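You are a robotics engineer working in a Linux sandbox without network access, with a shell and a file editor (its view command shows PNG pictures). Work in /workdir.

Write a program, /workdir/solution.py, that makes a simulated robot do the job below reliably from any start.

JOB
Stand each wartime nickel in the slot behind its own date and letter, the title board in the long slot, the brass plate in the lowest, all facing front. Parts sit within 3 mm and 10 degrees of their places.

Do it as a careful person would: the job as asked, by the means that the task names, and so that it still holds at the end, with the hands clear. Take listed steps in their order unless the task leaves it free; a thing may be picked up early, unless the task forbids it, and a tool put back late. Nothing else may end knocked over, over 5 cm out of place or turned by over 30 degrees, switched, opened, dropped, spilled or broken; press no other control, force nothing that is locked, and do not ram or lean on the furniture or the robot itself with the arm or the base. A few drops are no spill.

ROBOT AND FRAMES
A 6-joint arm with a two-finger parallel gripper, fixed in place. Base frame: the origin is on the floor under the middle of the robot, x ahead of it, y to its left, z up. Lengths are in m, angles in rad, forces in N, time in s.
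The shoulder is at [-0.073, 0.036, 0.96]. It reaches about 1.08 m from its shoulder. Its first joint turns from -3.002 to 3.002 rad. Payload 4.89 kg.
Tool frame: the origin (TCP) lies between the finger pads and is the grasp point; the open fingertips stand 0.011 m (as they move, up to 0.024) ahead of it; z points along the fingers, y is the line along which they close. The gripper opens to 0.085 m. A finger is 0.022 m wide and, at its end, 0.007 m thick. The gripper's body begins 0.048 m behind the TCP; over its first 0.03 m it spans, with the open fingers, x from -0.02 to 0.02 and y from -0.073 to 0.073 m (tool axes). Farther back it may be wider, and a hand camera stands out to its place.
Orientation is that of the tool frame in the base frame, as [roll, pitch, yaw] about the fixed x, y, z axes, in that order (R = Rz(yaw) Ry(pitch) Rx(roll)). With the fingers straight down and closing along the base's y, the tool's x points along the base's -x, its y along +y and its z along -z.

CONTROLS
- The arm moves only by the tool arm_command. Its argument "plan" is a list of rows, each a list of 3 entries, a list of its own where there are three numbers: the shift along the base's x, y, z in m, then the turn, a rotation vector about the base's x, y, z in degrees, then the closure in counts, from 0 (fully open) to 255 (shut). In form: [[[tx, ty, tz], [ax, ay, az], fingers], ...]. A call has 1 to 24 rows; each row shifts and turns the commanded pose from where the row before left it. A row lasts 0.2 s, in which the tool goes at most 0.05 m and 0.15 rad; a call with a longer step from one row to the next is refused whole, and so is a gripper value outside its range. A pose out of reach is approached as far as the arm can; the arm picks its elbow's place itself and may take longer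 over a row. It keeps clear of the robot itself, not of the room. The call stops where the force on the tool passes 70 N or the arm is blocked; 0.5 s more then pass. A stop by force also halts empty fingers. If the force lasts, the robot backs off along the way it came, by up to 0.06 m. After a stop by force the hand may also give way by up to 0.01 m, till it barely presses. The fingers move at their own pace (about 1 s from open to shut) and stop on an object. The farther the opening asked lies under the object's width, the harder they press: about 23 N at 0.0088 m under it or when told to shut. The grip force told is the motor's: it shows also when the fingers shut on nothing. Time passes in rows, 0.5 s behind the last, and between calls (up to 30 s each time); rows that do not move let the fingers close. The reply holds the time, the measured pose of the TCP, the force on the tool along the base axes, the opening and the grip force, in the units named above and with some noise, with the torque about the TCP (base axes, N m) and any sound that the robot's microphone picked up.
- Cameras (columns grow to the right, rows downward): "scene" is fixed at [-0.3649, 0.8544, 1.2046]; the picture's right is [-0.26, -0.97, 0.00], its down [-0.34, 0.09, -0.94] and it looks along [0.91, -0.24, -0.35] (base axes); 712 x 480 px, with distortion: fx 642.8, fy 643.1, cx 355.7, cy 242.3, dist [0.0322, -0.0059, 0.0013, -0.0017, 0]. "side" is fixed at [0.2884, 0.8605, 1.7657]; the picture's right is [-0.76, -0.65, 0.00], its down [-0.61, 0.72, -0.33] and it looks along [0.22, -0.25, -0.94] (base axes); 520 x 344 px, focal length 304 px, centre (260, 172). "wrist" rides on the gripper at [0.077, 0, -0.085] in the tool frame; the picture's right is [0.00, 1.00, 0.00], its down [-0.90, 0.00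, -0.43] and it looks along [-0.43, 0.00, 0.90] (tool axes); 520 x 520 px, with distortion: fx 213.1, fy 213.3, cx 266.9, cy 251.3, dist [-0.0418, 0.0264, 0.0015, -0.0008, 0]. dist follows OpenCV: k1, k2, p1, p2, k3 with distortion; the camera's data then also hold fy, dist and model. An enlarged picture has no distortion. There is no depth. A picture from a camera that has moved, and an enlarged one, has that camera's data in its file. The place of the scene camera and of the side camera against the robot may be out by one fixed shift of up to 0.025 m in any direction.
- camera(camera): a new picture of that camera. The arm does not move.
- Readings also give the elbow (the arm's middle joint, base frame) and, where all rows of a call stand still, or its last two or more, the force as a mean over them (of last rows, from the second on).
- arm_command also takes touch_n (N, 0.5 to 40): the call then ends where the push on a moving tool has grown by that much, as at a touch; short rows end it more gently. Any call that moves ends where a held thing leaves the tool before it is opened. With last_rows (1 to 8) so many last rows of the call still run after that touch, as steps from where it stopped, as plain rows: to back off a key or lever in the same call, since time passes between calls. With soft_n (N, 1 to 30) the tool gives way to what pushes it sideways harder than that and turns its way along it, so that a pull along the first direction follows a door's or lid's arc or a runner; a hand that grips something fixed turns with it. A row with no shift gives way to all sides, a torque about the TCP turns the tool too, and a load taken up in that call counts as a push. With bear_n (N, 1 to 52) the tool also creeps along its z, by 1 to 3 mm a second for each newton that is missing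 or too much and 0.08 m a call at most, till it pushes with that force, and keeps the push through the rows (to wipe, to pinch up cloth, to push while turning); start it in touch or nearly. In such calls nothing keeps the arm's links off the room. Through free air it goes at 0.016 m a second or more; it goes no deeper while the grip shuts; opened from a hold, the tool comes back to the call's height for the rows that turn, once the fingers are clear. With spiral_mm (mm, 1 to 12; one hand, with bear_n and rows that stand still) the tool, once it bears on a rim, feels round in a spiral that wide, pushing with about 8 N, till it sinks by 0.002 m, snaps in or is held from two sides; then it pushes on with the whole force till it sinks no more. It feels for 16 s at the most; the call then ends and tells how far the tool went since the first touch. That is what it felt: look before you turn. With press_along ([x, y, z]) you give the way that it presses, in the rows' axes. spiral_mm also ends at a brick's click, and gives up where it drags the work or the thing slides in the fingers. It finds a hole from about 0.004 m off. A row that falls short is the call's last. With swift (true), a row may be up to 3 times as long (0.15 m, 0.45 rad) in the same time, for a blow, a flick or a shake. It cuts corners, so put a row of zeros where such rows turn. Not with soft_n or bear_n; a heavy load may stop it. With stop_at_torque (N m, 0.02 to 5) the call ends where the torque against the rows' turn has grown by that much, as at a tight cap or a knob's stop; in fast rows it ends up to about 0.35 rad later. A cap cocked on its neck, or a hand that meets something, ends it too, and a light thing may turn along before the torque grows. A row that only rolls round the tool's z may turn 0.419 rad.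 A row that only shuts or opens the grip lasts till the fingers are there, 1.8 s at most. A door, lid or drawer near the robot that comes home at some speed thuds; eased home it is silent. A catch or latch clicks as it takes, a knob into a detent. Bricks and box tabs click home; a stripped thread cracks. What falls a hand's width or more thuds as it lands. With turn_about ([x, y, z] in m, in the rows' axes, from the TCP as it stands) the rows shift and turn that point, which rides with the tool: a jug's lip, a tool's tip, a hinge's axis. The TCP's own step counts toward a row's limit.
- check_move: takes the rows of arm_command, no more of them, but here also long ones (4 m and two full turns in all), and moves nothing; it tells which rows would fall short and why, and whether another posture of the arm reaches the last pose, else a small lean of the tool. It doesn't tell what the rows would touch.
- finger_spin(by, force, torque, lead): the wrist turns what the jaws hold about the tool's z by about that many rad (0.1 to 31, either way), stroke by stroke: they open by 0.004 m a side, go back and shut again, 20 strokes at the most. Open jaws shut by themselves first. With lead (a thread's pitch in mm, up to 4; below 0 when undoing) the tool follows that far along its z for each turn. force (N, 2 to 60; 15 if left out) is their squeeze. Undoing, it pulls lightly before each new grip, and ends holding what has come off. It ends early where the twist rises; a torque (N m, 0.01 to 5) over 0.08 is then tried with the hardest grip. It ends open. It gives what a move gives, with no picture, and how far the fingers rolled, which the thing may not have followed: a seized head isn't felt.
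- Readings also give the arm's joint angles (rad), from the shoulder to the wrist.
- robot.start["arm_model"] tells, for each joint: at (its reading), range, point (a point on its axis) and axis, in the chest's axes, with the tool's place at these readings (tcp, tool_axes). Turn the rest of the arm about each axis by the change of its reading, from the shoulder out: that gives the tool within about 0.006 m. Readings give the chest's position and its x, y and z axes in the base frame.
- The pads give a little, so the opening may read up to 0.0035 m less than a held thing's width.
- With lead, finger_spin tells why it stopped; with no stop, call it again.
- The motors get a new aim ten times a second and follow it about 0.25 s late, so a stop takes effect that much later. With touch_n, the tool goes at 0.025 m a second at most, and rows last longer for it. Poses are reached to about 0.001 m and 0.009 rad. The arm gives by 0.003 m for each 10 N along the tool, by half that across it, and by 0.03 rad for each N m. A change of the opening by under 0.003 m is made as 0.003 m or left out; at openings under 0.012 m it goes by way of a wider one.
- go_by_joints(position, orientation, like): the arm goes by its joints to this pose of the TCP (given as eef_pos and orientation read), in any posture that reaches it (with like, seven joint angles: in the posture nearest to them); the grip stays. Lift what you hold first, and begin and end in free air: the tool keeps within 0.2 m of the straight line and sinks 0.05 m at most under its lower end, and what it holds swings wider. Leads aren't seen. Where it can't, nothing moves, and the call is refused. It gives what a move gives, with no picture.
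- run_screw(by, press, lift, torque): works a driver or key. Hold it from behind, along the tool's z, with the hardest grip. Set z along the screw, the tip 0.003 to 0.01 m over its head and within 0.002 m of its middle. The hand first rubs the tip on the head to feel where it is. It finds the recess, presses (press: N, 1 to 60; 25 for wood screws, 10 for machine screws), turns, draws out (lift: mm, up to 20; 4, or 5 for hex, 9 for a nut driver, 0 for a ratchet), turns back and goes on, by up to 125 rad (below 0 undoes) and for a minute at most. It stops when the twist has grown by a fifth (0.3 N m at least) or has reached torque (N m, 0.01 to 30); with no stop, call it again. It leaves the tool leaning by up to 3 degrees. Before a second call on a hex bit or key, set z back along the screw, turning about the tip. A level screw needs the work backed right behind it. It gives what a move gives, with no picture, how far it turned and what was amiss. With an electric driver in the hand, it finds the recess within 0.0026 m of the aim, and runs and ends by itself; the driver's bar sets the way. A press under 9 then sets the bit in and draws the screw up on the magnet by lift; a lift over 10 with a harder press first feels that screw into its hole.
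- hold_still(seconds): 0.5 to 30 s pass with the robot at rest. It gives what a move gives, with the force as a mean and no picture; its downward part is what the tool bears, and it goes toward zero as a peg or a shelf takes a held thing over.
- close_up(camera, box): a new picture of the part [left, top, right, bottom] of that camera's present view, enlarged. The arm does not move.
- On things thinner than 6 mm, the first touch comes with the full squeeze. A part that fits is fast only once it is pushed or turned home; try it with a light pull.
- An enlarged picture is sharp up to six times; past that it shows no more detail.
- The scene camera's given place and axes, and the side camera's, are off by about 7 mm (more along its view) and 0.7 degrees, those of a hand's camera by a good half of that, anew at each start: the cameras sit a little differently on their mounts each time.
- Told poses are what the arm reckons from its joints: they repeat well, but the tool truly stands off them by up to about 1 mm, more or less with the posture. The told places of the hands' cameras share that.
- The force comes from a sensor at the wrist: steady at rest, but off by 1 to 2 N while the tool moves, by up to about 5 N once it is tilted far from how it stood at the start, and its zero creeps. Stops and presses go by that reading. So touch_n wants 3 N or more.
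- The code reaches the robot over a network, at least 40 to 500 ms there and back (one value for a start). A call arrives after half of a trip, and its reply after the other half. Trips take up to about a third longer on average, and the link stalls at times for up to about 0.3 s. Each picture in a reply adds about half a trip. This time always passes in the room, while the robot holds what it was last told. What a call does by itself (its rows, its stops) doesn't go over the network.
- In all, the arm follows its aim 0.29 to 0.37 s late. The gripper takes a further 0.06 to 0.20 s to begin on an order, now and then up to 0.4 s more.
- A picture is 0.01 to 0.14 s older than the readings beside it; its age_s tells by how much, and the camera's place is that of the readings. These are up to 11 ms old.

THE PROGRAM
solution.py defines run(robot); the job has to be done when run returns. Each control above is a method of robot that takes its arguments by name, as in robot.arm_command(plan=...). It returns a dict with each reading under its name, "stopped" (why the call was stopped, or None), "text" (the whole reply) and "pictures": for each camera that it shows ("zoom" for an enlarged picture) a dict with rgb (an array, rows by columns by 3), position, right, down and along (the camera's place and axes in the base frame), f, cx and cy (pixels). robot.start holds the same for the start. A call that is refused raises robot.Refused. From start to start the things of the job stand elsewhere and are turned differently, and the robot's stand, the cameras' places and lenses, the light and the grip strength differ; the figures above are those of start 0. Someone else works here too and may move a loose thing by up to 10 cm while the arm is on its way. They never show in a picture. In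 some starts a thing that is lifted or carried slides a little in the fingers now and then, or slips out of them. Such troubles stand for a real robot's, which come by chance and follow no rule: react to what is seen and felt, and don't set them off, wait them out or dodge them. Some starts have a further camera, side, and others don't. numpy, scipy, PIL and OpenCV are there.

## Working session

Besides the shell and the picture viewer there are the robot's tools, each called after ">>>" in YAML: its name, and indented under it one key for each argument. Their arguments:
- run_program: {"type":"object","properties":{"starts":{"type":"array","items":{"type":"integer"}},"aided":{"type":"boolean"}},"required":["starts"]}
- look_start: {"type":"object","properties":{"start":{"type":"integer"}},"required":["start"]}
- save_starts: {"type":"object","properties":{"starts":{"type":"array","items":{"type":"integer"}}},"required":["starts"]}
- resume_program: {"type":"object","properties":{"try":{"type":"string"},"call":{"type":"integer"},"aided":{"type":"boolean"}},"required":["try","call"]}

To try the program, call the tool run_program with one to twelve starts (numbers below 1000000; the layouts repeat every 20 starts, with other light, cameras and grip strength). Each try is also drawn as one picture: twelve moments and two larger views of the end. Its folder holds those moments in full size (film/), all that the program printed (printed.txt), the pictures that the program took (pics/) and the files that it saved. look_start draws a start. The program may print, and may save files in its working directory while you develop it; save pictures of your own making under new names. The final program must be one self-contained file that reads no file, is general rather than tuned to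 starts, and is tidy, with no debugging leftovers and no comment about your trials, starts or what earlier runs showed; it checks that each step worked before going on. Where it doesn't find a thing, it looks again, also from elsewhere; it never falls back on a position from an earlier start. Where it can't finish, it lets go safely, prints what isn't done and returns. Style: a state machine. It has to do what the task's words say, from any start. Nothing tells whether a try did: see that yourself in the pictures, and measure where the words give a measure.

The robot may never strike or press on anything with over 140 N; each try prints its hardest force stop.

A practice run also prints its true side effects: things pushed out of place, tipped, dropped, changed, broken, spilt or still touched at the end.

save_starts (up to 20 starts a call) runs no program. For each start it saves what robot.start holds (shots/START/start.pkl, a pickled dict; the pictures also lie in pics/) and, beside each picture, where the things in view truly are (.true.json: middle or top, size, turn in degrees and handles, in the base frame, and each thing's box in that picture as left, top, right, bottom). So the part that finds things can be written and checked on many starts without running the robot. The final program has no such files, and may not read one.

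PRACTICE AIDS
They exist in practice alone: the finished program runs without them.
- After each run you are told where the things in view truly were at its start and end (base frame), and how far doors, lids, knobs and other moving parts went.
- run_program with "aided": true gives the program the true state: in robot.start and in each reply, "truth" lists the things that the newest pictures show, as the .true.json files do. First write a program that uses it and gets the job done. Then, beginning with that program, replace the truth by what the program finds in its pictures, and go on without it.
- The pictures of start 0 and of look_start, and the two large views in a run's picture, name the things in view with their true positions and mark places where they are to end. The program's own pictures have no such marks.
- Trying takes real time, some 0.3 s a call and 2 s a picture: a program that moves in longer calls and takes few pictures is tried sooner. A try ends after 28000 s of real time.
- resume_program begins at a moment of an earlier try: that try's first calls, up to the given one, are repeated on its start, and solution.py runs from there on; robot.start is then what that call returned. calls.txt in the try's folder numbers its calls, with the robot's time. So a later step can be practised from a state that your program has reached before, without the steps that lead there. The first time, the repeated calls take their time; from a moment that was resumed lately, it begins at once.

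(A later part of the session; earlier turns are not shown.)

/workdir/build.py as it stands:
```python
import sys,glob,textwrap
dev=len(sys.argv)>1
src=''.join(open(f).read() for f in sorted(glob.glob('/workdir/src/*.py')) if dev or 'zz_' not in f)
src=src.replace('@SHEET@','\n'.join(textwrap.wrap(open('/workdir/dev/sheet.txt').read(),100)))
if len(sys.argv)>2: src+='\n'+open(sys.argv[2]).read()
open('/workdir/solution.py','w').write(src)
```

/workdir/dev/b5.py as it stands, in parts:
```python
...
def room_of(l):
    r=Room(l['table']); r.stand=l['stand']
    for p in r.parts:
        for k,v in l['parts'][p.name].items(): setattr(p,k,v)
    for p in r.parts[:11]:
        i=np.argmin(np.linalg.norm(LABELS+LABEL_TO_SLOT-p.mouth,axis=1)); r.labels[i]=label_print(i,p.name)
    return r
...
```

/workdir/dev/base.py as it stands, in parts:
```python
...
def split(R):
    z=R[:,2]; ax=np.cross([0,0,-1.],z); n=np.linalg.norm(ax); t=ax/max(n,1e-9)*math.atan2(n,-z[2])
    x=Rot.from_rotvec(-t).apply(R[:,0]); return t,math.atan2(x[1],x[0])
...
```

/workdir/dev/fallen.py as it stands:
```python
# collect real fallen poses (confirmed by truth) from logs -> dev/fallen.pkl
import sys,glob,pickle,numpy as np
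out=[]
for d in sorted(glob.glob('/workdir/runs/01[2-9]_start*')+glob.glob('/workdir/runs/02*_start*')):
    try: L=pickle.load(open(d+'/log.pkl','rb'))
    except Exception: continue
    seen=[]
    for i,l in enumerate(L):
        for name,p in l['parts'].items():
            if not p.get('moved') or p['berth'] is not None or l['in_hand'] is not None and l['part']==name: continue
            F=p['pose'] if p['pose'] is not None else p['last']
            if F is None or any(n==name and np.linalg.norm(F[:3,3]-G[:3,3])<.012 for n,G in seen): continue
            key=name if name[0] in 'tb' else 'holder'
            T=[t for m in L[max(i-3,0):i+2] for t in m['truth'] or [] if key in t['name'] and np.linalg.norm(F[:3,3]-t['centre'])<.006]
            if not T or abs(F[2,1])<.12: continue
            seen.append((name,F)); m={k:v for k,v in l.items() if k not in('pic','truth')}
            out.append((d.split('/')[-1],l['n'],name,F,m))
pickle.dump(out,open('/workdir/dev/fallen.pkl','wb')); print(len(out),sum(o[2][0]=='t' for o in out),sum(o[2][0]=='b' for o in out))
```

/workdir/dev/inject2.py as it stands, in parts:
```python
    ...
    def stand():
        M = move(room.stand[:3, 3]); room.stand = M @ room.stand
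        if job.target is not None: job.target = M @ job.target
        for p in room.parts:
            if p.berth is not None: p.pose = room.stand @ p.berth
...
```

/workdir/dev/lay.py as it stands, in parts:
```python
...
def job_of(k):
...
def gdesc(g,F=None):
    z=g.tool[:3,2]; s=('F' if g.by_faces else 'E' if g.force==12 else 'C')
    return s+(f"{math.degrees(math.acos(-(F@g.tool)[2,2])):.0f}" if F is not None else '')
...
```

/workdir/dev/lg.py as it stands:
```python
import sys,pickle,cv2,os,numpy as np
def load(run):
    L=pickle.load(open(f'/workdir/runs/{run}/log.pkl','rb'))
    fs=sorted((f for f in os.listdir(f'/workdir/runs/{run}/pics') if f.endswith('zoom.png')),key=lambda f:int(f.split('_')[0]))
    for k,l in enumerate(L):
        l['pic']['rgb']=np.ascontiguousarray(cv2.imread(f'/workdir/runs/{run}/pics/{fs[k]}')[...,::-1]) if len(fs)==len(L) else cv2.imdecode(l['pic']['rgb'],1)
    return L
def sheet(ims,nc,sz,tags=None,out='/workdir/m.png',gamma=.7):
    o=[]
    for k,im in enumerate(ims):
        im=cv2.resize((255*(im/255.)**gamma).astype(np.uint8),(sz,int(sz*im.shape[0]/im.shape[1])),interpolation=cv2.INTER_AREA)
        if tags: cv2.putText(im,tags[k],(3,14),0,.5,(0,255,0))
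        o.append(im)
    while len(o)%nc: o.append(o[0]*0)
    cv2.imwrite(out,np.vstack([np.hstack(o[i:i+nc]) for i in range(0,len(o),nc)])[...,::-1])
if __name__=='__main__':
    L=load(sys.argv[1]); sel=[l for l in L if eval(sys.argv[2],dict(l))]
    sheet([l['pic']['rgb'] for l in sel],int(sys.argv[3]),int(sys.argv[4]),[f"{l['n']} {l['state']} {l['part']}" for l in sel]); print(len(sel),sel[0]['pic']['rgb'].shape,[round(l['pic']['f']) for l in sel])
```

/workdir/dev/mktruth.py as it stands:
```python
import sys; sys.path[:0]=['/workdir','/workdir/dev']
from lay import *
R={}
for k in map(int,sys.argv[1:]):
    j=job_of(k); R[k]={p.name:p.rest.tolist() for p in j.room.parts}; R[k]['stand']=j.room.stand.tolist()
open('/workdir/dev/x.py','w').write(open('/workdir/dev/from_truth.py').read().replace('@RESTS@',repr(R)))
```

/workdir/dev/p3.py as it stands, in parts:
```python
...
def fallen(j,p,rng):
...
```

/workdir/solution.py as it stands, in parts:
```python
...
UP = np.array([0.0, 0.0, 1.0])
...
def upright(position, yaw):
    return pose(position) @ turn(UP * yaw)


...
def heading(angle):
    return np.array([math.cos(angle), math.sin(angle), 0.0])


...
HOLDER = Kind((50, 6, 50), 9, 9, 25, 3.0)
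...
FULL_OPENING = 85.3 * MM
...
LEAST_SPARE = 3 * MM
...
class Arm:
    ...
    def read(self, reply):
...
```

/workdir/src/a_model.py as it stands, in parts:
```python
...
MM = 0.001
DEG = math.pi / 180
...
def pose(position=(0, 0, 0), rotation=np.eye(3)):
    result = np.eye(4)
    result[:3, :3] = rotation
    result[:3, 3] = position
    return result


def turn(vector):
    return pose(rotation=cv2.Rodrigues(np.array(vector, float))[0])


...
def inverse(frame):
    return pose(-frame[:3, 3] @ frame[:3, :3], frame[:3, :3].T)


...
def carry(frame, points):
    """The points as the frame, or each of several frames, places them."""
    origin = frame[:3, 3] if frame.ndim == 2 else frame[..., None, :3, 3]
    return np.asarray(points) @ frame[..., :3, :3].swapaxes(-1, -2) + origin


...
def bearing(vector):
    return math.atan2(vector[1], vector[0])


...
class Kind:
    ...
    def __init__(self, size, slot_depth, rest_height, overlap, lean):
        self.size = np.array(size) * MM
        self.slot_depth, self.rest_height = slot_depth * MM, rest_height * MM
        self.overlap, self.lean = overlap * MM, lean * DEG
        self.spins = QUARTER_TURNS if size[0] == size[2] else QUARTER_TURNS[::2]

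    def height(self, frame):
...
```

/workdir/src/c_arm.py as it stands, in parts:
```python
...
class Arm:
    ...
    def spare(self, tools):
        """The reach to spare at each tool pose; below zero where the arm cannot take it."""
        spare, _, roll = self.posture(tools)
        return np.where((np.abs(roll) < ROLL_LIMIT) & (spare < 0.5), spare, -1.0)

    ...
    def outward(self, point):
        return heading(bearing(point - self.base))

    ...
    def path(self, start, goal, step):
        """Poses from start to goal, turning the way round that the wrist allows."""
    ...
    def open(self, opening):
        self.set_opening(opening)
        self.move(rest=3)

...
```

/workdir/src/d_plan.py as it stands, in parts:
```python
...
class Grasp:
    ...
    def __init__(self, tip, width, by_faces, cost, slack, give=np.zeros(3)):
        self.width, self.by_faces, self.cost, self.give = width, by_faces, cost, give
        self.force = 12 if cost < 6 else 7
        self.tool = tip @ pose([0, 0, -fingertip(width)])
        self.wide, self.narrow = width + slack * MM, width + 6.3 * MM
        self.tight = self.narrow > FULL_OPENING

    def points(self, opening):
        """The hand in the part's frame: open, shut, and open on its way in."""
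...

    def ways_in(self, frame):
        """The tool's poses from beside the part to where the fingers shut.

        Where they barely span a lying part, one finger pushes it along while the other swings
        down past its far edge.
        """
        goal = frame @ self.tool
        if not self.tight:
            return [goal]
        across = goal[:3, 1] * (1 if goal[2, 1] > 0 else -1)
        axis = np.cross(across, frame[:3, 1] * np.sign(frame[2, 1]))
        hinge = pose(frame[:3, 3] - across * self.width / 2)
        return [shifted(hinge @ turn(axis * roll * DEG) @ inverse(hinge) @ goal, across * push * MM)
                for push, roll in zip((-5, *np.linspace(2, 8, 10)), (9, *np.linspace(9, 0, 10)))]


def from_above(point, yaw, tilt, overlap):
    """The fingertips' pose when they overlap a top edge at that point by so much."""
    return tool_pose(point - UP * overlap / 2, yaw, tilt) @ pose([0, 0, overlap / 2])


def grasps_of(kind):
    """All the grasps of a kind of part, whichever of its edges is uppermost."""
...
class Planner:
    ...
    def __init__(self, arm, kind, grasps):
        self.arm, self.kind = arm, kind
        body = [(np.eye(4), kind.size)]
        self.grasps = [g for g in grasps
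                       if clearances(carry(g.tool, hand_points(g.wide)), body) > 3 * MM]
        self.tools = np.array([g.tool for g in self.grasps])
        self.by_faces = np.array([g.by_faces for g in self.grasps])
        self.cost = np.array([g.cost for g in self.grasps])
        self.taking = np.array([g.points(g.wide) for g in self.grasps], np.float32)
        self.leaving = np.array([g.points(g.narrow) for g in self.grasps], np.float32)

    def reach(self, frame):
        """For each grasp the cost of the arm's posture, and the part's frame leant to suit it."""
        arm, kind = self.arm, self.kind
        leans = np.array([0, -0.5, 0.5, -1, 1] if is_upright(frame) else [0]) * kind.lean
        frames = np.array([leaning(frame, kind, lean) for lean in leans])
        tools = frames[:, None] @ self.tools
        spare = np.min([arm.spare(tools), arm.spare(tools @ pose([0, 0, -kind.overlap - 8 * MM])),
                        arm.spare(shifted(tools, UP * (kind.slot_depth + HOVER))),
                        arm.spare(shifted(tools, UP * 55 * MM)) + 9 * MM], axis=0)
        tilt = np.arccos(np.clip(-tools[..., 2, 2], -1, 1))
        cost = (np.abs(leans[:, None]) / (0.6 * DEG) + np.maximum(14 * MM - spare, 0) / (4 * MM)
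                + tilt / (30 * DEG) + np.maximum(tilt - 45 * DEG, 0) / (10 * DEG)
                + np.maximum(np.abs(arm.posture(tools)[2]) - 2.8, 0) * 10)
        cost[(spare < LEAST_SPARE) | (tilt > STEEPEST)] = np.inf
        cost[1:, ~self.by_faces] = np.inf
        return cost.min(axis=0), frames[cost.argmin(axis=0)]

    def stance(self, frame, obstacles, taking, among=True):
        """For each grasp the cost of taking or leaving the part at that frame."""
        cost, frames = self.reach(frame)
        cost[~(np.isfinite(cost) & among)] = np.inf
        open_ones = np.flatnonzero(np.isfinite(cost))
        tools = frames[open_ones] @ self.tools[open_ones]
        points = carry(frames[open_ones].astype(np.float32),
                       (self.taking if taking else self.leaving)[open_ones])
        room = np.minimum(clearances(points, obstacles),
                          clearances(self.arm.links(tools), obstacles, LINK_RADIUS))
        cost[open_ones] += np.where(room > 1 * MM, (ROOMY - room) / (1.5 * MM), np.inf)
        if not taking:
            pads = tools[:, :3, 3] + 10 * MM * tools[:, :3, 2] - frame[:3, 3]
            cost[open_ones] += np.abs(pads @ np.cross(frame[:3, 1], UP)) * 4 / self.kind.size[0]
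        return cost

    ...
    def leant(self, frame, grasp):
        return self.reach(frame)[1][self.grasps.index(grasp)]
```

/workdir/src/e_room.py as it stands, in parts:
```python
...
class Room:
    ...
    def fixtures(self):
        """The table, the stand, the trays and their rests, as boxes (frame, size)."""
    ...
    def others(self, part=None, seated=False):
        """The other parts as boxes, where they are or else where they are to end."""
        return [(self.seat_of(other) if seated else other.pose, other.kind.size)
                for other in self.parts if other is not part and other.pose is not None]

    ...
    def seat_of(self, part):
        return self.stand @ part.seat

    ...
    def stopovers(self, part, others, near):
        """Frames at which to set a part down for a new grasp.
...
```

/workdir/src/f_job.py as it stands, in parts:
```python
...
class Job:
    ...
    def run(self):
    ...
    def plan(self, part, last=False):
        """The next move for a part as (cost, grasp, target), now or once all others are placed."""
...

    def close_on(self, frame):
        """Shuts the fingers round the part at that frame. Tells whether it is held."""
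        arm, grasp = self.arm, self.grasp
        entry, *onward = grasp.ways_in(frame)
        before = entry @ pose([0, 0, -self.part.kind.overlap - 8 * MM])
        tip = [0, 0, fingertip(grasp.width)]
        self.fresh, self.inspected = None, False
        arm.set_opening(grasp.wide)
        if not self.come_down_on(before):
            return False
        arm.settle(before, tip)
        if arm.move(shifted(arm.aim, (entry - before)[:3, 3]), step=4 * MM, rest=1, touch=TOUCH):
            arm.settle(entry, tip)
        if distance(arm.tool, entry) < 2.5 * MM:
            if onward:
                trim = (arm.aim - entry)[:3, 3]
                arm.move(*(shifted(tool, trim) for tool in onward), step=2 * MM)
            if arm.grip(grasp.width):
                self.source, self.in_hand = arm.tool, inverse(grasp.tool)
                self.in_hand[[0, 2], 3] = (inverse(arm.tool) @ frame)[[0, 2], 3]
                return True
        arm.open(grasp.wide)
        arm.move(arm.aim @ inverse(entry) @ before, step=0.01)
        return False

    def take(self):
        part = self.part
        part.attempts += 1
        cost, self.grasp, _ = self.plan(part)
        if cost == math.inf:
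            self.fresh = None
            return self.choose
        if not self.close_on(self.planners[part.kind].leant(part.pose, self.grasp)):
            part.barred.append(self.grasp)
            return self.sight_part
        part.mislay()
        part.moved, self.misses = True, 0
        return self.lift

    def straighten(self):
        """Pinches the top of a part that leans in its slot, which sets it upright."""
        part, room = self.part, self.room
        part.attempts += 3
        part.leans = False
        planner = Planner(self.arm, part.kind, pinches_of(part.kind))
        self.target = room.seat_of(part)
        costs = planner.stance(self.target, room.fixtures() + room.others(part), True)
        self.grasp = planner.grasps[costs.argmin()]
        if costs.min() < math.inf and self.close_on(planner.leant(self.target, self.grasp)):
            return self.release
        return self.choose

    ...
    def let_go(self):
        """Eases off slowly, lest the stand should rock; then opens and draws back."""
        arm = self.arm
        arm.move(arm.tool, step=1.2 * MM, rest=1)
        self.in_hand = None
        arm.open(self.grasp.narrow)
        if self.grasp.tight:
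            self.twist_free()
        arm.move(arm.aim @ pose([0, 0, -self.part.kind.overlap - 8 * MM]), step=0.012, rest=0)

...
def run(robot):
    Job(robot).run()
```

```bash
cd /workdir && ls runs/049_start560/film; python3 - <<'E'
import sys,pickle; sys.path[:0]=['/workdir','/workdir/dev']
import subprocess; subprocess.run(['python3','build.py'])
from lay import *
from b5 import room_of
L=pickle.load(open('runs/049_start560/log.pkl','rb'))
l=[l for l in L if l['n']>34][0]
j=job_of(0); j.room=r=room_of(l); p=r.named['title board']; F=p.last if p.pose is None else p.pose; p.pose=F
print(F)
cost,g,b=j.plan(p); print(cost,g.cost,g.tool,g.give)
W=g.ways_in(F)
for T in (W[0]@pose([0,0,-.036]),W[0],W[1],W[5],W[-1]):
    G=inverse(F)@T
    tips=carry(G,np.array([[x,y,11] for y in(-42.65,42.65) for x in(-11,11)])*MM)*1000
    print(T[:3,3]*1000,tips.round(1).tolist())
E
```

```text
00_685s.png
01_685s.png
02_685s.png
03_726s.png
04_765s.png
05_765s.png
06_809s.png
07_809s.png
08_856s.png
09_905s.png
10_905s.png
11_916s.png
[[ 0.6 -0.   0.8  0.8]
 [-0.8 -0.   0.6  0.6]
 [-0.  -1.  -0.   0.8]
 [ 0.   0.   0.   1. ]]
32.35171496267172 6 [[ 0.8  0.   0.6  0. ]
 [-0.6 -0.   0.8 -0. ]
 [ 0.  -1.   0.  -0. ]
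 [ 0.   0.   0.   1. ]] [0. 0. 0.]
[748.4 589.5 835.6] [[-22.0, -21.4, 51.0], [-4.6, -34.6, 53.1], [-22.0, -34.8, -33.2], [-4.6, -48.0, -31.1]]
[758.6 569.6 807.4] [[-0.1, 6.8, 46.6], [17.3, -6.4, 48.7], [-0.1, -6.5, -37.7], [17.3, -19.8, -35.6]]
[753.3 565.2 807.5] [[-0.1, 6.8, 39.6], [17.3, -6.4, 41.7], [-0.1, -6.5, -44.7], [17.3, -19.8, -42.6]]
[750.4 562.8 804.6] [[-0.1, 6.8, 37.4], [17.3, -6.5, 38.6], [-0.1, -0.6, -47.6], [17.3, -13.9, -46.4]]
[747.1 560.1 801. ] [[-0.1, 6.9, 34.6], [17.3, -6.5, 34.6], [-0.1, 6.9, -50.7], [17.3, -6.5, -50.7]]
```

```bash
cd /workdir && sed -i "s#glob.glob('/workdir/runs/02\*_start\*')#glob.glob('/workdir/runs/0[2-9]*_start*')#" dev/fallen.py && python3 dev/fallen.py && cat > dev/cover_t.py <<'E'
import sys,pickle,time; sys.path[:0]=['/workdir','/workdir/dev']
from lay import *
from b5 import room_of
ok=tot=0
for i,(run,n,name,F,l) in enumerate(pickle.load(open('/workdir/dev/fallen.pkl','rb'))):
    if name[0]!='t' or run[:3]=='018' and n>0 and '-a' not in sys.argv and False: continue
    j=job_of(int(run.split('start')[1])%20); j.room=r=room_of(l); p=r.named[name]; p.pose=F; t=time.time()
    pl=j.planners[p.kind]; obs=r.fixtures()+r.others(p); take=pl.stance(F,obs,True)
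    cost,g,b=j.plan(p); tot+=1; ok+=cost<np.inf; d=F[:3,3]-j.arm.base; o=j.arm.outward(F[:3,3]); nrm=F[:3,1]*np.sign(F[2,1])
    s=''
    if cost<np.inf:
        W=np.array(j.ways_in(F,g) if hasattr(j,'ways_in') else g.ways_in(F)); s=f"{gdesc(g,F)} spare goal{j.arm.spare(F@g.tool)*1000:.0f} way{j.arm.spare(W).min()*1000:.0f}"
    print(i,run[:3],run[9:],n,f"r{math.hypot(*d[:2]):.2f} z{F[2,3]:.3f} slope{math.degrees(math.acos(abs(F[2,1]))):.0f} away{math.degrees(math.asin(nrm@o)):.0f} inS{(inverse(r.stand)@F)[:2,3].round(2)} F{np.isfinite(take[pl.by_faces]).sum()} C{np.isfinite(take[~pl.by_faces]).sum()} cost{cost:.0f}",s,flush=True)
print(ok,'of',tot)
E
python3 dev/cover_t.py
```

```text
118 30 14
3 015 1 329 r0.87 z0.779 slope21 away20 inS[0.3 0.1] F0 C3 cost31 C55 spare goal20 way-14
5 015 12 791 r0.70 z0.778 slope1 away1 inS[ 0.3 -0. ] F0 C160 cost23 C46 spare goal81 way51
6 015 12 810 r0.69 z0.779 slope0 away0 inS[ 0.3 -0.1] F0 C214 cost20 C45 spare goal109 way80
9 015 2 524 r0.88 z0.786 slope23 away-21 inS[0.3 0.1] F0 C6 cost44 C37 spare goal138 way132
10 015 7 360 r0.83 z0.768 slope4 away4 inS[0.2 0.1] F0 C70 cost25 C38 spare goal28 way-14
11 017 53 405 r0.76 z0.764 slope1 away-1 inS[-0.1  0.1] F0 C10 cost39 C1 spare goal108 way101
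12 018 60 503 r0.86 z0.787 slope7 away4 inS[-0.2 -0. ] F0 C6 cost50 C14 spare goal55 way48
17 018 63 452 r0.85 z0.780 slope7 away6 inS[0.  0.2] F0 C4 costinf 
19 018 63 578 r0.80 z0.779 slope1 away1 inS[0.1 0.2] F0 C87 costinf 
20 018 63 600 r0.79 z0.780 slope1 away1 inS[0.1 0.2] F0 C92 costinf 
21 018 63 639 r0.76 z0.778 slope1 away1 inS[0.1 0.2] F0 C168 costinf 
22 018 63 678 r0.67 z0.763 slope13 away-13 inS[0.2 0.2] F0 C6 costinf 
23 018 64 336 r0.88 z0.817 slope37 away35 inS[-0.   0.1] F0 C58 cost20 C31 spare goal117 way103
30 018 66 802 r0.76 z0.782 slope0 away0 inS[0.1 0.3] F0 C154 cost22 C45 spare goal270 way246
35 018 71 413 r0.80 z0.809 slope46 away9 inS[-0.  -0.1] F0 C33 cost27 C60 spare goal207 way194
36 018 71 450 r0.81 z0.782 slope27 away6 inS[-0.  -0.1] F0 C0 costinf 
37 018 71 481 r0.79 z0.783 slope28 away7 inS[-0.  -0.1] F0 C0 costinf 
38 018 71 511 r0.76 z0.785 slope28 away7 inS[-0.1 -0.1] F0 C0 costinf 
42 018 74 615 r0.77 z0.780 slope26 away7 inS[-0.   0.1] F0 C0 costinf 
43 018 74 851 r0.74 z0.779 slope23 away7 inS[0.  0.1] F0 C0 costinf 
49 020 120 366 r0.81 z0.779 slope1 away1 inS[0.3 0. ] F0 C122 cost22 C45 spare goal79 way40
50 020 120 375 r0.79 z0.778 slope12 away-12 inS[0.2 0. ] F0 C0 costinf 
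53 020 127 318 r0.81 z0.779 slope21 away20 inS[0.3 0.1] F0 C2 cost43 C25 spare goal22 way-26
54 020 129 352 r0.62 z0.781 slope1 away-0 inS[ 0.3 -0.1] F0 C182 cost20 C45 spare goal416 way410
95 041 522 1017 r0.74 z0.779 slope1 away0 inS[ 0.3 -0.1] F0 C153 cost24 C46 spare goal86 way79
101 041 523 613 r0.89 z0.786 slope23 away-22 inS[-0.   0.2] F0 C0 costinf 
104 041 525 453 r0.67 z0.821 slope48 away-14 inS[ 0.1 -0. ] F47 C147 cost7 F58 spare goal343 way343
114 041 537 1081 r0.88 z0.783 slope15 away15 inS[0.3 0.1] F0 C13 cost32 C56 spare goal19 way-14
116 049 560 37 r0.89 z0.792 slope1 away1 inS[0.2 0.1] F0 C162 cost32 C37 spare goal19 way-21
117 049 560 64 r0.91 z0.788 slope33 away33 inS[0.2 0.1] F0 C0 costinf 
17 of 30
```

```bash
cd /workdir && rm -rf old/src_v10b && cp -r src old/src_v10b && python3 - <<'E'
import re
def sub(f,a,b,n=1):
    s=open(f).read(); assert s.count(a)==n,(f,a,s.count(a)); open(f,'w').write(s.replace(a,b))
sub('src/a_model.py','''        self.overlap, self.lean = overlap * MM, lean * DEG
''','''        self.overlap, self.lean = overlap * MM, lean * DEG
        self.standoff = pose([0, 0, -self.overlap - 8 * MM])
''')
f='src/d_plan.py'
sub(f,'''        self.tight = self.narrow > FULL_OPENING
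''','''        self.tight = self.narrow > FULL_OPENING
        self.ways = np.array([self.way_in(finger) for finger in (-1, 1)])
''')
s=open(f).read()
a=s.index('    def ways_in(self, frame):'); b=s.index('def from_above')
s=s[:a]+'''    def way_in(self, finger):
        """The tool's poses in the part's frame, from beside it to where the fingers shut.

        Where they barely span a lying part, that finger pushes it along while the other swings
        down past its far edge.
        """
        if not self.tight:
            return [self.tool]
        across = -finger * self.tool[:3, 1]
        axis = np.cross([0, np.sign(self.tool[1, 2]), 0], across)
        hinge = pose(-across * self.width / 2)
        return [pose(across * push * MM) @ hinge @ turn(axis * roll * DEG) @ inverse(hinge)
                @ self.tool
                for push, roll in zip((-5, *np.linspace(2, 8, 10)), (9, *np.linspace(9, 0, 10)))]


'''+s[b:]
open(f,'w').write(s)
sub(f,'''        self.by_faces = np.array([g.by_faces for g in self.grasps])
''','''        self.ways = np.array([[[way[0] @ kind.standoff, way[0], way[-1]] for way in g.ways]
                              for g in self.grasps])
        self.by_faces = np.array([g.by_faces for g in self.grasps])
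''')
sub(f,'arm.spare(tools @ pose([0, 0, -kind.overlap - 8 * MM])),','arm.spare(tools @ kind.standoff),')
sub(f,'''        cost[~(np.isfinite(cost) & among)] = np.inf
''','''        cost[~(np.isfinite(cost) & among)] = np.inf
        if taking:
            cost[~self.can_follow(frames[:, None, None] @ self.ways).any(axis=1)] = np.inf
''')
sub(f,'''    def stance(self, frame, obstacles, taking, among=True):
''','''    def can_follow(self, ways):
        return self.arm.spare(ways).min(axis=-1) >= LEAST_SPARE

    def stance(self, frame, obstacles, taking, among=True):
''')
s=open(f).read()
s+='''
    def way_in(self, frame, grasp):
        """The tool's poses to the grasp, within reach. A part is pushed uphill if that can be."""
        within = self.can_follow(frame @ self.ways[self.grasps.index(grasp)])
        ways = frame @ grasp.ways
        return ways[np.argmax(within + ways[:, -1, 2, 3])]
'''
open(f,'w').write(s)
f='src/f_job.py'
sub(f,'''    def close_on(self, frame):
        """Shuts the fingers round the part at that frame. Tells whether it is held."""
        arm, grasp = self.arm, self.grasp
        entry, *onward = grasp.ways_in(frame)
        before = entry @ pose([0, 0, -self.part.kind.overlap - 8 * MM])
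''','''    def close_on(self, frame, planner):
        """Shuts the fingers round the part at that frame. Tells whether it is held."""
        arm, grasp = self.arm, self.grasp
        frame = planner.leant(frame, grasp)
        entry, *onward = planner.way_in(frame, grasp)
        before = entry @ self.part.kind.standoff
''')
sub(f,'self.close_on(self.planners[part.kind].leant(part.pose, self.grasp))','self.close_on(part.pose, self.planners[part.kind])')
sub(f,'self.close_on(planner.leant(self.target, self.grasp))','self.close_on(self.target, planner)')
sub(f,'arm.aim @ pose([0, 0, -self.part.kind.overlap - 8 * MM]), step=0.012','arm.aim @ self.part.kind.standoff, step=0.012')
E
python3 build.py && sed -i "s/j.ways_in(F,g) if hasattr(j,'ways_in') else g.ways_in(F)/pl.way_in(pl.leant(F,g),g)/; s/way{j.arm.spare(W).min()\*1000:.0f}\"/way{j.arm.spare(W).min()*1000:.0f} rise{(W[-1]-F@g.tool)[2,3]*1000:.1f} {time.time()-t:.1f}s\"/" dev/cover_t.py && python3 dev/cover_t.py && python3 - <<'E'
# same ways as before?
import sys,importlib.util,numpy as np
sys.path[:0]=['/workdir']
import solution as N
sp=importlib.util.spec_from_file_location('O','/workdir/old/solution_v10_clean_run045.py'); O=importlib.util.module_from_spec(sp); sp.loader.exec_module(O)
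F=N.pose([.7,.5,.8])@N.turn([0,0,.4])@N.turn([-1.4,0,0])
bad=n=0
for a,b in zip(O.grasps_of(O.TITLE),N.grasps_of(N.TITLE)):
    if a.tight and (F@a.tool)[2,2]<-.4:
        n+=1; W=np.array(a.ways_in(F)); bad+=min(np.abs(F@w-W).max() for w in b.ways)>1e-9
print(n,bad)
E
```

```text
3 015 1 329 r0.87 z0.779 slope21 away20 inS[0.3 0.1] F0 C3 cost31 C55 spare goal20 way13 rise-2.9 0.9s
5 015 12 791 r0.70 z0.778 slope1 away1 inS[ 0.3 -0. ] F0 C160 cost23 C46 spare goal81 way51 rise0.1 0.9s
6 015 12 810 r0.69 z0.779 slope0 away0 inS[ 0.3 -0.1] F0 C214 cost20 C45 spare goal109 way80 rise0.0 0.8s
9 015 2 524 r0.88 z0.786 slope23 away-21 inS[0.3 0.1] F0 C6 cost44 C37 spare goal138 way132 rise3.1 0.7s
10 015 7 360 r0.83 z0.768 slope4 away4 inS[0.2 0.1] F0 C70 cost25 C38 spare goal28 way20 rise-0.6 1.0s
11 017 53 405 r0.76 z0.764 slope1 away-1 inS[-0.1  0.1] F0 C10 cost39 C1 spare goal108 way101 rise0.1 0.9s
12 018 60 503 r0.86 z0.787 slope7 away4 inS[-0.2 -0. ] F0 C6 cost50 C14 spare goal55 way48 rise1.0 0.9s
17 018 63 452 r0.85 z0.780 slope7 away6 inS[0.  0.2] F0 C4 costinf 
19 018 63 578 r0.80 z0.779 slope1 away1 inS[0.1 0.2] F0 C87 costinf 
20 018 63 600 r0.79 z0.780 slope1 away1 inS[0.1 0.2] F0 C92 costinf 
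21 018 63 639 r0.76 z0.778 slope1 away1 inS[0.1 0.2] F0 C168 costinf 
22 018 63 678 r0.67 z0.763 slope13 away-13 inS[0.2 0.2] F0 C6 costinf 
23 018 64 336 r0.88 z0.817 slope37 away35 inS[-0.   0.1] F0 C58 cost20 C31 spare goal117 way103 rise3.0 1.0s
30 018 66 802 r0.76 z0.782 slope0 away0 inS[0.1 0.3] F0 C154 cost22 C45 spare goal270 way246 rise0.0 0.7s
35 018 71 413 r0.80 z0.809 slope46 away9 inS[-0.  -0.1] F0 C33 cost27 C60 spare goal207 way194 rise5.7 1.2s
36 018 71 450 r0.81 z0.782 slope27 away6 inS[-0.  -0.1] F0 C0 costinf 
37 018 71 481 r0.79 z0.783 slope28 away7 inS[-0.  -0.1] F0 C0 costinf 
38 018 71 511 r0.76 z0.785 slope28 away7 inS[-0.1 -0.1] F0 C0 costinf 
42 018 74 615 r0.77 z0.780 slope26 away7 inS[-0.   0.1] F0 C0 costinf 
43 018 74 851 r0.74 z0.779 slope23 away7 inS[0.  0.1] F0 C0 costinf 
49 020 120 366 r0.81 z0.779 slope1 away1 inS[0.3 0. ] F0 C122 cost22 C45 spare goal79 way40 rise0.2 1.0s
50 020 120 375 r0.79 z0.778 slope12 away-12 inS[0.2 0. ] F0 C0 costinf 
53 020 127 318 r0.81 z0.779 slope21 away20 inS[0.3 0.1] F0 C2 cost43 C25 spare goal22 way15 rise-2.8 1.0s
54 020 129 352 r0.62 z0.781 slope1 away-0 inS[ 0.3 -0.1] F0 C182 cost20 C45 spare goal416 way410 rise0.1 1.3s
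95 041 522 1017 r0.74 z0.779 slope1 away0 inS[ 0.3 -0.1] F0 C153 cost24 C46 spare goal86 way79 rise0.0 0.9s
101 041 523 613 r0.89 z0.786 slope23 away-22 inS[-0.   0.2] F0 C0 costinf 
104 041 525 453 r0.67 z0.821 slope48 away-14 inS[ 0.1 -0. ] F47 C147 cost7 F58 spare goal343 way343 rise0.0 0.1s
114 041 537 1081 r0.88 z0.783 slope15 away15 inS[0.3 0.1] F0 C12 cost32 C56 spare goal19 way11 rise-1.9 1.2s
116 049 560 37 r0.89 z0.792 slope1 away1 inS[0.2 0.1] F0 C160 cost32 C37 spare goal19 way11 rise-0.1 1.3s
117 049 560 64 r0.91 z0.788 slope33 away33 inS[0.2 0.1] F0 C0 costinf 
17 of 30
280 0
```

```bash
cd /workdir && python3 - <<'E'
import sys,pickle,time; sys.path[:0]=['/workdir','/workdir/dev']
from lay import *
from b5 import room_of
A=pickle.load(open('/workdir/dev/fallen.pkl','rb'))
for i in (20,101,50,117):
    run,n,name,F,l=A[i]
    j=job_of(int(run.split('start')[1])%20); j.room=r=room_of(l); p=r.named[name]; p.pose=F
    pl=j.planners[p.kind]; others=r.others(p); obs=r.fixtures()+others; take=pl.stance(F,obs,True)
    print(run,'stand',r.stand[:3,3],bearing(r.stand[:,0])/DEG,'seat r',np.hypot(*(r.seat_of(p)[:2,3]-j.arm.base[:2])),'F in stand\n',(inverse(r.stand)@F)[:3].round(3))
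    print(' placed',sum(q.placed for q in r.parts),[ (q.name,(inverse(r.stand)@q.pose)[:3,3].round(3)) for q in r.parts if q.pose is not None and not q.placed and q is not p])
    T=[r.seat_of(p)]+r.stopovers(p,others,j.arm.base)
    print(' take',np.isfinite(take).sum(),'table only',np.isfinite(pl.stance(F,obs[:1],True)).sum(),'free',np.isfinite(pl.stance(F,[],True)).sum())
    print(' leave&take',[int((np.isfinite(pl.stance(t,obs,False))&np.isfinite(take)).sum()) for t in T])
    print(' retake',[int(np.isfinite(pl.stance(t,obs,True)).sum()) for t in T])
    print(' retake&seat',[int((np.isfinite(pl.stance(t,obs,True))&np.isfinite(pl.stance(T[0],obs,False))).sum()) for t in T])
E
```

```text
018_start63 stand [0.7 0.6 0.8] -146.58307611500663 seat r 0.8745002085566326 F in stand
 [[-0.4 -0.   0.9  0.1]
 [ 0.9  0.   0.4  0.2]
 [-0.   1.   0.   0. ]]
 placed 12 []
 take 92 table only 213 free 226
 leave&take [0, 0, 0, 4, 0, 0, 0, 31, 0, 0, 0, 4, 0, 0, 0, 31, 0, 92, 72, 59, 67, 72, 79, 80, 82, 92, 55, 51, 80, 91, 77, 78, 80]
 retake [44, 44, 44, 130, 130, 44, 44, 130, 130, 44, 44, 130, 130, 44, 44, 130, 130, 174, 136, 147, 147, 174, 136, 147, 147, 209, 127, 138, 163, 209, 127, 138, 163]
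 retake&seat [44, 44, 0, 0, 0, 0, 0, 0, 0, 44, 0, 0, 0, 0, 0, 0, 0, 0, 0, 0, 0, 0, 0, 0, 0, 0, 0, 0, 0, 0, 0, 0, 0]
041_start523 stand [0.7 0.6 0.8] -146.95453648352606 seat r 0.8744642269878254 F in stand
 [[-0.2 -0.4 -0.9 -0. ]
 [ 1.  -0.1 -0.2  0.3]
 [ 0.  -0.9  0.4  0. ]]
 placed 11 [('brass plate', array([ 0.1, -0.3,  0. ]))]
 take 0 table only 127 free 224
 leave&take [0, 0, 0, 0, 0, 0, 0, 0, 0, 0, 0, 0, 0, 0, 0, 0, 0, 0, 0, 0, 0, 0, 0, 0, 0, 0, 0, 0, 0, 0, 0, 0, 0]
 retake [44, 44, 44, 126, 126, 44, 44, 126, 126, 44, 44, 126, 126, 44, 44, 126, 126, 174, 148, 147, 136, 174, 148, 147, 136, 209, 163, 138, 127, 209, 163, 138, 127]
 retake&seat [44, 44, 0, 0, 0, 0, 0, 0, 0, 44, 0, 0, 0, 0, 0, 0, 0, 0, 0, 0, 0, 0, 0, 0, 0, 0, 0, 0, 0, 0, 0, 0, 0]
020_start120 stand [0.5 0.7 0.8] -49.182731297720686 seat r 0.8897270626347521 F in stand
 [[ 1.   0.   0.1  0.3]
 [ 0.1 -0.2 -1.   0. ]
 [-0.   1.  -0.2  0. ]]
 placed 11 [('brass plate', array([-0.3,  0. ,  0. ]))]
 take 0 table only 189 free 246
 leave&take [0, 0, 0, 0, 0, 0, 0, 0, 0, 0, 0, 0, 0, 0, 0, 0, 0, 0, 0, 0, 0, 0, 0, 0, 0, 0, 0, 0, 0, 0, 0, 0, 0]
 retake [101, 101, 101, 119, 119, 101, 101, 119, 119, 101, 101, 119, 119, 101, 101, 119, 119, 153, 92, 126, 119, 153, 92, 126, 119, 201, 139, 145, 163, 201, 139, 145, 163]
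 retake&seat [101, 101, 38, 0, 40, 0, 0, 0, 0, 101, 38, 0, 40, 0, 0, 0, 0, 0, 0, 0, 0, 0, 0, 0, 0, 0, 0, 0, 0, 0, 0, 0, 0]
049_start560 stand [0.5 0.7 0.8] -48.93055732525695 seat r 0.8920422002434254 F in stand
 [[ 1.   0.1 -0.1  0.2]
 [ 0.1 -0.5  0.8  0.1]
 [ 0.  -0.8 -0.5  0. ]]
 placed 12 []
 take 0 table only 70 free 70
 leave&take [0, 0, 0, 0, 0, 0, 0, 0, 0, 0, 0, 0, 0, 0, 0, 0, 0, 0, 0, 0, 0, 0, 0, 0, 0, 0, 0, 0, 0, 0, 0, 0, 0]
 retake [101, 101, 101, 115, 115, 101, 101, 115, 115, 101, 101, 115, 115, 101, 101, 115, 115, 157, 118, 123, 79, 157, 118, 123, 79, 203, 164, 144, 134, 203, 164, 144, 134]
 retake&seat [101, 101, 38, 0, 40, 0, 0, 0, 0, 101, 38, 0, 40, 0, 0, 0, 0, 0, 0, 0, 0, 0, 0, 0, 0, 0, 0, 0, 0, 0, 0, 0, 0]
```

```bash
cd /workdir && cat > dev/quarter.py <<'E'
import sys,pickle,time; sys.path[:0]=['/workdir','/workdir/dev']
from lay import *
import solution as S
for k in range(20):
    j=job_of(k); r=j.room; p=r.named['title board']
    for q in r.parts:
        if q.kind is HOLDER: q.pose=r.seat_of(q); q.moved=q.placed=True
    out=[]
    for st in (61,76,91):
        S.STEEPEST=st*DEG; cs=[]
        for face in (-1,1):
          for yaw in (0,90):
            a=bearing(p.rest[:3,3]-j.arm.base); c=j.arm.base*[1,1,0]+heading(a)*.74+UP*.781
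            p.pose=upright(c,bearing(p.rest[:,0])+yaw*DEG)@turn([face*math.pi/2,0,0]); p.pose[:2,3]=carry(p.rest,[0,-.1,0])[:2]; p.moved=True
            cs.append(j.plan(p)[0])
        out.append(' '.join(f'{c:3.0f}' for c in cs))
    s=r.seat_of(p); print(k,f"seat r{np.hypot(*(s[:2,3]-j.arm.base[:2])):.2f} rel{((bearing(s[:,0])-bearing(s[:3,3]-j.arm.base))/DEG+90+180)%360-180:4.0f} |",' | '.join(out),flush=True)
E
timeout 560 python3 dev/quarter.py
```

```text
0 seat r0.89 rel -13 |  33  31  23  34 |  33  31  23  26 |  33  31  23  26
1 seat r0.86 rel -10 |  25  22  23  22 |  25  22  23  22 |  25  22  23  22
2 seat r0.88 rel  -5 |  25  23  23  34 |  25  23  23  26 |  25  23  23  26
3 seat r0.87 rel -97 | inf inf inf inf | inf inf inf inf | inf inf inf inf
4 seat r0.84 rel -16 |  24  22  23  22 |  24  22  23  22 |  24  22  23  22
5 seat r0.80 rel -12 |  22  21  22  21 |  22  21  22  21 |  22  21  22  21
6 seat r0.86 rel-110 |  24  36  33  31 |  24  25  33  31 |  24  25  33  31
7 seat r0.81 rel  -6 |  22  20  22  20 |  22  20  22  20 |  22  20  22  20
8 seat r0.85 rel   1 |  23  20  23  20 |  23  20  23  20 |  23  20  23  20
9 seat r0.74 rel  -5 |  22  20  22  20 |  22  20  22  20 |  22  20  22  20
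10 seat r0.71 rel 152 |  23  20  23  20 |  23  20  23  20 |  23  20  23  20
11 seat r0.79 rel  91 |  24  22  24  22 |  24  22  24  22 |  24  22  24  22
12 seat r0.85 rel -16 |  27  25  23  22 |  25  23  23  22 |  25  23  23  22
13 seat r0.64 rel-104 |  22  20  22  20 |  22  20  22  20 |  22  20  22  20
14 seat r0.74 rel -76 |  23  21  23  21 |  23  21  23  21 |  23  21  23  21
15 seat r0.77 rel  -1 |  22  20  22  20 |  22  20  22  20 |  22  20  22  20
16 seat r0.78 rel  -1 |  22  20  22  20 |  22  20  22  20 |  22  20  22  20
17 seat r0.86 rel -15 |  28  25  23  22 |  26  23  23  22 |  26  23  23  22
18 seat r0.84 rel  -1 |  23  20  23  20 |  23  20  23  20 |  23  20  23  20
```

```bash
cd /workdir && python3 dev/mktruth.py 0 17 7 1 && python3 build.py dev dev/x.py && grep -n "lose title" runs/041_start537/dev.txt runs/020_start127/dev.txt runs/015_start1/dev.txt runs/015_start7/dev.txt runs/020_start120/dev.txt | cut -c1-120
```

```text
runs/041_start537/dev.txt:192:[1052-1052 t2587 c0.0] lose title board 
runs/020_start127/dev.txt:86:[306-306 t615 c0.0] lose title board 
runs/015_start1/dev.txt:86:[318-318 t658 c0.0] lose title board 
runs/015_start7/dev.txt:86:[331-331 t698 c0.0] lose title board 
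runs/020_start120/dev.txt:88:[338-338 t659 c0.0] lose title board 
```

>>> resume_program:
  try: "045_start560"
  call: 324
  aided: true

```text
start 560: the program ran to its end; ended at 1106 s after 176 calls; force stops 0; side effects: none; picture: runs/050_start560/film.png
truly, at the start (base frame, m): stepped coin stand middle [0.515, 0.667, 0.795], turned -49.0 degrees; wartime nickel holder middle [0.675, 0.543, 0.793], turned -43.0 degrees; wartime nickel holder middle [0.271, 0.825, 0.793], turned -44.0 degrees; wartime nickel holder middle [0.688, 0.44, 0.793], turned -43.0 degrees; wartime nickel holder middle [0.26, 0.928, 0.793], turned -44.0 degrees; wartime nickel holder middle [0.374, 0.816, 0.793], turned -44.0 degrees; wartime nickel holder middle [0.733, 0.488, 0.793], turned -43.0 degrees; wartime nickel holder middle [0.214, 0.881, 0.793], turned -44.0 degrees; wartime nickel holder middle [0.63, 0.495, 0.793], turned -43.0 degrees; wartime nickel holder middle [0.746, 0.385, 0.793], turned -43.0 degrees; wartime nickel holder middle [0.328, 0.769, 0.793], turned -44.0 degrees; wartime nickel holder middle [0.317, 0.872, 0.793], turned -44.0 degrees; title board middle [0.782, 0.539, 0.81], turned -43.0 degrees; brass plate middle [0.366, 0.922, 0.782], turned -44.0 degrees
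truly, at the end (base frame, m): stepped coin stand middle [0.515, 0.667, 0.795], turned -49.0 degrees; wartime nickel holder middle [0.418, 0.709, 0.806], turned -49.0 degrees; wartime nickel holder middle [0.459, 0.661, 0.806], turned -49.0 degrees; wartime nickel holder middle [0.5, 0.613, 0.806], turned -49.0 degrees; wartime nickel holder middle [0.542, 0.566, 0.806], turned -49.0 degrees; wartime nickel holder middle [0.454, 0.74, 0.826], turned -50.0 degrees; wartime nickel holder middle [0.495, 0.692, 0.826], turned -49.0 degrees; wartime nickel holder middle [0.536, 0.645, 0.826], turned -49.0 degrees; wartime nickel holder middle [0.578, 0.597, 0.826], turned -49.0 degrees; wartime nickel holder middle [0.511, 0.747, 0.846], turned -49.0 degrees; wartime nickel holder middle [0.552, 0.7, 0.846], turned -49.0 degrees; wartime nickel holder middle [0.594, 0.652, 0.846], turned -49.0 degrees; title board middle [0.58, 0.723, 0.854], turned -49.0 degrees; brass plate middle [0.366, 0.922, 0.782], turned -44.0 degrees; first nickel board middle [0.319, 0.874, 0.768], turned -44.0 degrees
All parts stand in their slots.
```

```bash
cd /workdir && cut -c1-170 runs/050_start560/dev.txt | head -70
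```

```text
[0-2 t689 c1.4] find_stand   err[-2.6  6.6 -9.2] yaw-0.2 tilt0/0 [518.1 673.  750.7] -49.22
[2-14 t721 c7.5] calibrate  mount[ -2.7  -1.2 -11.5  -5.9   4.   -7.7] table 0.7605 err[-1.1  1.1  0.5] yaw0.2 tilt0/0 [515.2 668.6 760.5] -48.82
layout 0
[14-14 t721 c0.0] survey  missing ['title board']
[14-14 t721 c0.0] choose title board title board
    outline 0.89 [753.1 567.9 791.4]
    noted title board placed=False seen10 at[752.  566.6 792.3] up1.00 err[-0.3 -1.3 -1.1] yaw0.8 tilt91/90
[14-25 t752 c4.0] search title board 
[25-25 t752 c0.0] sight_part title board err[-0.3 -1.3 -1.1] yaw0.8 tilt91/90
      move 26 True [730.4 575.  918.2] w85.2 [0.3, -0.6, 0.2] ([0.753, 0.567, 0.791], -51.0, 90)
      move 27 True [730.4 575.  836.8] w85.2 [0.2, -0.3, 0.4] ([0.753, 0.567, 0.791], -51.0, 90)
      move 28 True [731.7 575.4 835.1] w85.2 [0.0, -0.5, 0.4] ([0.753, 0.567, 0.791], -51.0, 90)
      move 29 True [730.9 574.8 836.3] w85.2 [0.7, -0.6, -0.1] ([0.753, 0.567, 0.791], -51.0, 90)
      move 30 True [730.9 574.8 836.2] w85.2 [0.4, -0.6, 0.4] ([0.753, 0.567, 0.791], -51.0, 90)
      move 31 True [731.  574.7 835. ] w85.2 [0.4, -0.4, 0.3] ([0.753, 0.567, 0.791], -51.0, 90)
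      move 32 True [748.3 560.5 807.6] w85.2 [0.1, -0.2, 0.2] ([0.753, 0.567, 0.791], -51.0, 90)
      move 33 True [748.3 560.5 807.7] w85.2 [0.2, -0.3, 0.4] ([0.753, 0.567, 0.791], -51.0, 90)
      move 34 True [747.3 561.5 807.7] w85.2 [0.2, -0.4, 0.2] ([0.753, 0.567, 0.791], -51.0, 90)
      move 35 True [748.8 561.4 807.6] w85.2 [-0.2, -0.5, 0.0] ([0.753, 0.567, 0.791], -51.0, 90)
      move 36 True [748.1 560.6 807.9] w85.2 [0.0, -0.5, 0.2] ([0.753, 0.567, 0.791], -51.0, 90)
      move 37 True [758.5 569.5 801.1] w85.2 [0.0, -1.2, -0.1] ([0.758, 0.57, 0.791], -51.0, 90)
      move 38 True [758.4 569.6 801.4] w84.8 [-0.3, -0.9, 0.8] ([0.758, 0.57, 0.791], -51.0, 91)
[25-38 t784 c1.3] take title board C cost=6.0 z=[0.6 0.8 0. ] tilt=37 spare=12 w=0.0848
[39-41 t793 c1.7] sight_slot title board  err[-0.8  1.   0.7] yaw0.1 tilt0/0 [515.3 668.4 760.7] -48.85
    push 7N gap 18.9 at[-18.9   0.4  -0.2] rot[-0.3 -0.5  0.2] [2.9, 4.1, 7.9] [-0.44, 0.37, -0.11]
[41-50 t811 c0.1] insert title board 
[50-52 t816 c1.6] sight_slot title board  err[-1.1  1.1  0.7] yaw0.2 tilt0/0 [515.1 668.6 760.7] -48.85
    push 7N gap 0.9 at[-0.9  0.1 -0.1] rot[ 0.3 -0.5 -0.1] [1.6, 3.3, 8.3] [-0.44, 0.34, -0.11]
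[52-62 t838 c0.1] insert title board 
    noted title board placed=False seen3 [-5.  -0.1 38.6] [ 0.  89.8  0.4] err[-0.8  0.5 -2.4] yaw-23.1 tilt90/90
    noted title board placed=False seen5 [-4.6 -0.1 39.7] [ 0.1 90.1  0.8] err[-1.6 -0.2 -2.4] yaw3.2 tilt90/90
[79-83 t885 c0.8] verify title board 
[83-83 t885 c0.0] sight_part title board err[-1.6 -0.2 -2.4] yaw3.2 tilt90/90
      move 84 True [ 616.8  683.  1014.2] w15.6 [0.4, 0.7, 0.8] ([0.578, 0.726, 0.892], 41.0, 90)
      move 85 True [616.6 682.8 925.9] w15.6 [0.4, 0.6, 1.1] ([0.578, 0.726, 0.892], 41.0, 90)
      move 86 True [616.4 681.4 926.9] w15.6 [0.2, 0.9, 0.8] ([0.578, 0.726, 0.892], 41.0, 90)
      move 87 True [599.1 700.  901.5] w15.6 [0.3, 0.6, 1.3] ([0.578, 0.726, 0.892], 41.0, 90)
      move 88 True [599.6 700.7 901.3] w15.6 [0.3, 0.4, 1.0] ([0.578, 0.726, 0.892], 41.0, 90)
      move 89 True [599.1 700.3 901.3] w6.0 [-1.6, -1.4, 1.2] ([0.577, 0.726, 0.892], 41.0, 90)
[83-89 t906 c1.5] take title board F cost=0.0 z=[ 0.7  0.  -0.7] tilt=45 spare=50 w=0.006
[90-93 t916 c1.4] sight_slot title board  err[-1.4  0.9  0.5] yaw0.2 tilt0/0 [514.8 668.7 760.5] -48.78
    push 12N gap 16.1 at[-0.1 -0.5 16.2] rot[-0.  -0.2  0.7] [-1.3, 0.9, 12.1] [-0.34, -0.07, 0.12]
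[93-100 t939 c0.1] insert title board 
[100-103 t947 c1.6] sight_slot title board  err[-1.2  0.8  0.6] yaw0.2 tilt0/0 [514.8 668.5 760.6] -48.79
    push 12N gap 6.5 at[-1.7  0.8  7. ] rot[ 0.2 -3.3 -0.5] [-0.4, 1.3, 12.9] [-0.01, 0.15, 0.1]
[103-113 t976 c0.1] insert title board 
    push 19N gap 15.6 at[ 1.4  6.  15.5] rot[ 0.1  0.5 -0.2] [-3.7, 1.4, 19.3] [-0.24, 0.15, 0.08]
    push 12N gap 15.6 at[ 0.8 -0.3 15.5] rot[0.1 0.2 0.3] [-0.9, 0.9, 11.5] [-0.23, -0.03, 0.14]
    push 12N gap -2.3 at[-2.5  0.4 -2.3] rot[ 1.3  0.1 -0.1] [-1.5, -0.6, 11.1] [-0.07, 0.24, 0.03]
[113-125 t1000 c0.1] feel_about title board 
    noted title board placed=False seen1 at[578.4 724.1 873.4] up0.08 err[ -2.3  -1.2 -19.3] yaw-179.8 tilt175/0
    noted title board placed=False seen1 at[573.1 726.  862.2] up0.08 err[-7.6  2.6 -7.7] yaw179.4 tilt172/0
[128-140 t1034 c1.0] verify title board 
[140-140 t1034 c2.3] choose title board title board
    outline 0.58 [581.6 725.7 854.7]
    noted title board placed=False seen3 [ 0.4  0.2 -0.5] [   0.1    1.5 -179.9] err[ 1.4 -1.3 -0.5] yaw0.3 tilt1/0
[140-148 t1048 c2.7] search title board 
[148-148 t1048 c0.0] sight_part title board err[ 1.4 -1.3 -0.5] yaw0.3 tilt1/0
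      move 149 True [579.2 724.1 935.7] w16.0 [-0.5, 0.0, 0.7] ([0.58, 0.723, 0.854], 131.0, 0)
      move 150 True [579.4 724.3 928.7] w16.0 [-0.2, 0.1, 1.2] ([0.58, 0.723, 0.854], 131.0, 0)
      move 151 True [579.3 723.9 892.2] w16.0 [-0.5, 0.4, 0.9] ([0.58, 0.723, 0.854], 131.0, 0)
      move 152 True [579.9 724.8 892.2] w16.0 [-0.5, 0.2, 0.7] ([0.58, 0.723, 0.854], 131.0, 0)
      move 153 True [578.6 724.6 892.5] w16.0 [-0.1, 0.3, 0.7] ([0.58, 0.723, 0.854], 131.0, 0)
      move 154 True [580.  724.6 892.8] w16.0 [-0.3, 0.5, 0.5] ([0.58, 0.723, 0.854], 131.0, 0)
      move 155 True [579.9 724.7 892.8] w16.0 [-0.2, 0.1, 0.6] ([0.58, 0.723, 0.854], 131.0, 0)
      move 156 True [579.2 724.2 892.9] w6.0 [-2.4, -1.3, 0.3] ([0.58, 0.724, 0.854], 131.0, 0)
[148-156 t1065 c0.1] take title board F cost=0.0 z=[ 0.  0. -1.] tilt=1 spare=19 w=0.006
[157-159 t1072 c0.3] sight_slot title board  err[-0.9  0.8  0.7] yaw0.2 tilt0/0 [515.  668.3 760.7] -48.81
    push 12N gap -2.2 at[ 2.2 -1.  -2.2] rot[-0.4 -0.5 -0.3] [-1.2, 0.4, 10.3] [-0.22, -0.14, 0.02]
[159-168 t1096 c0.1] insert title board 
```

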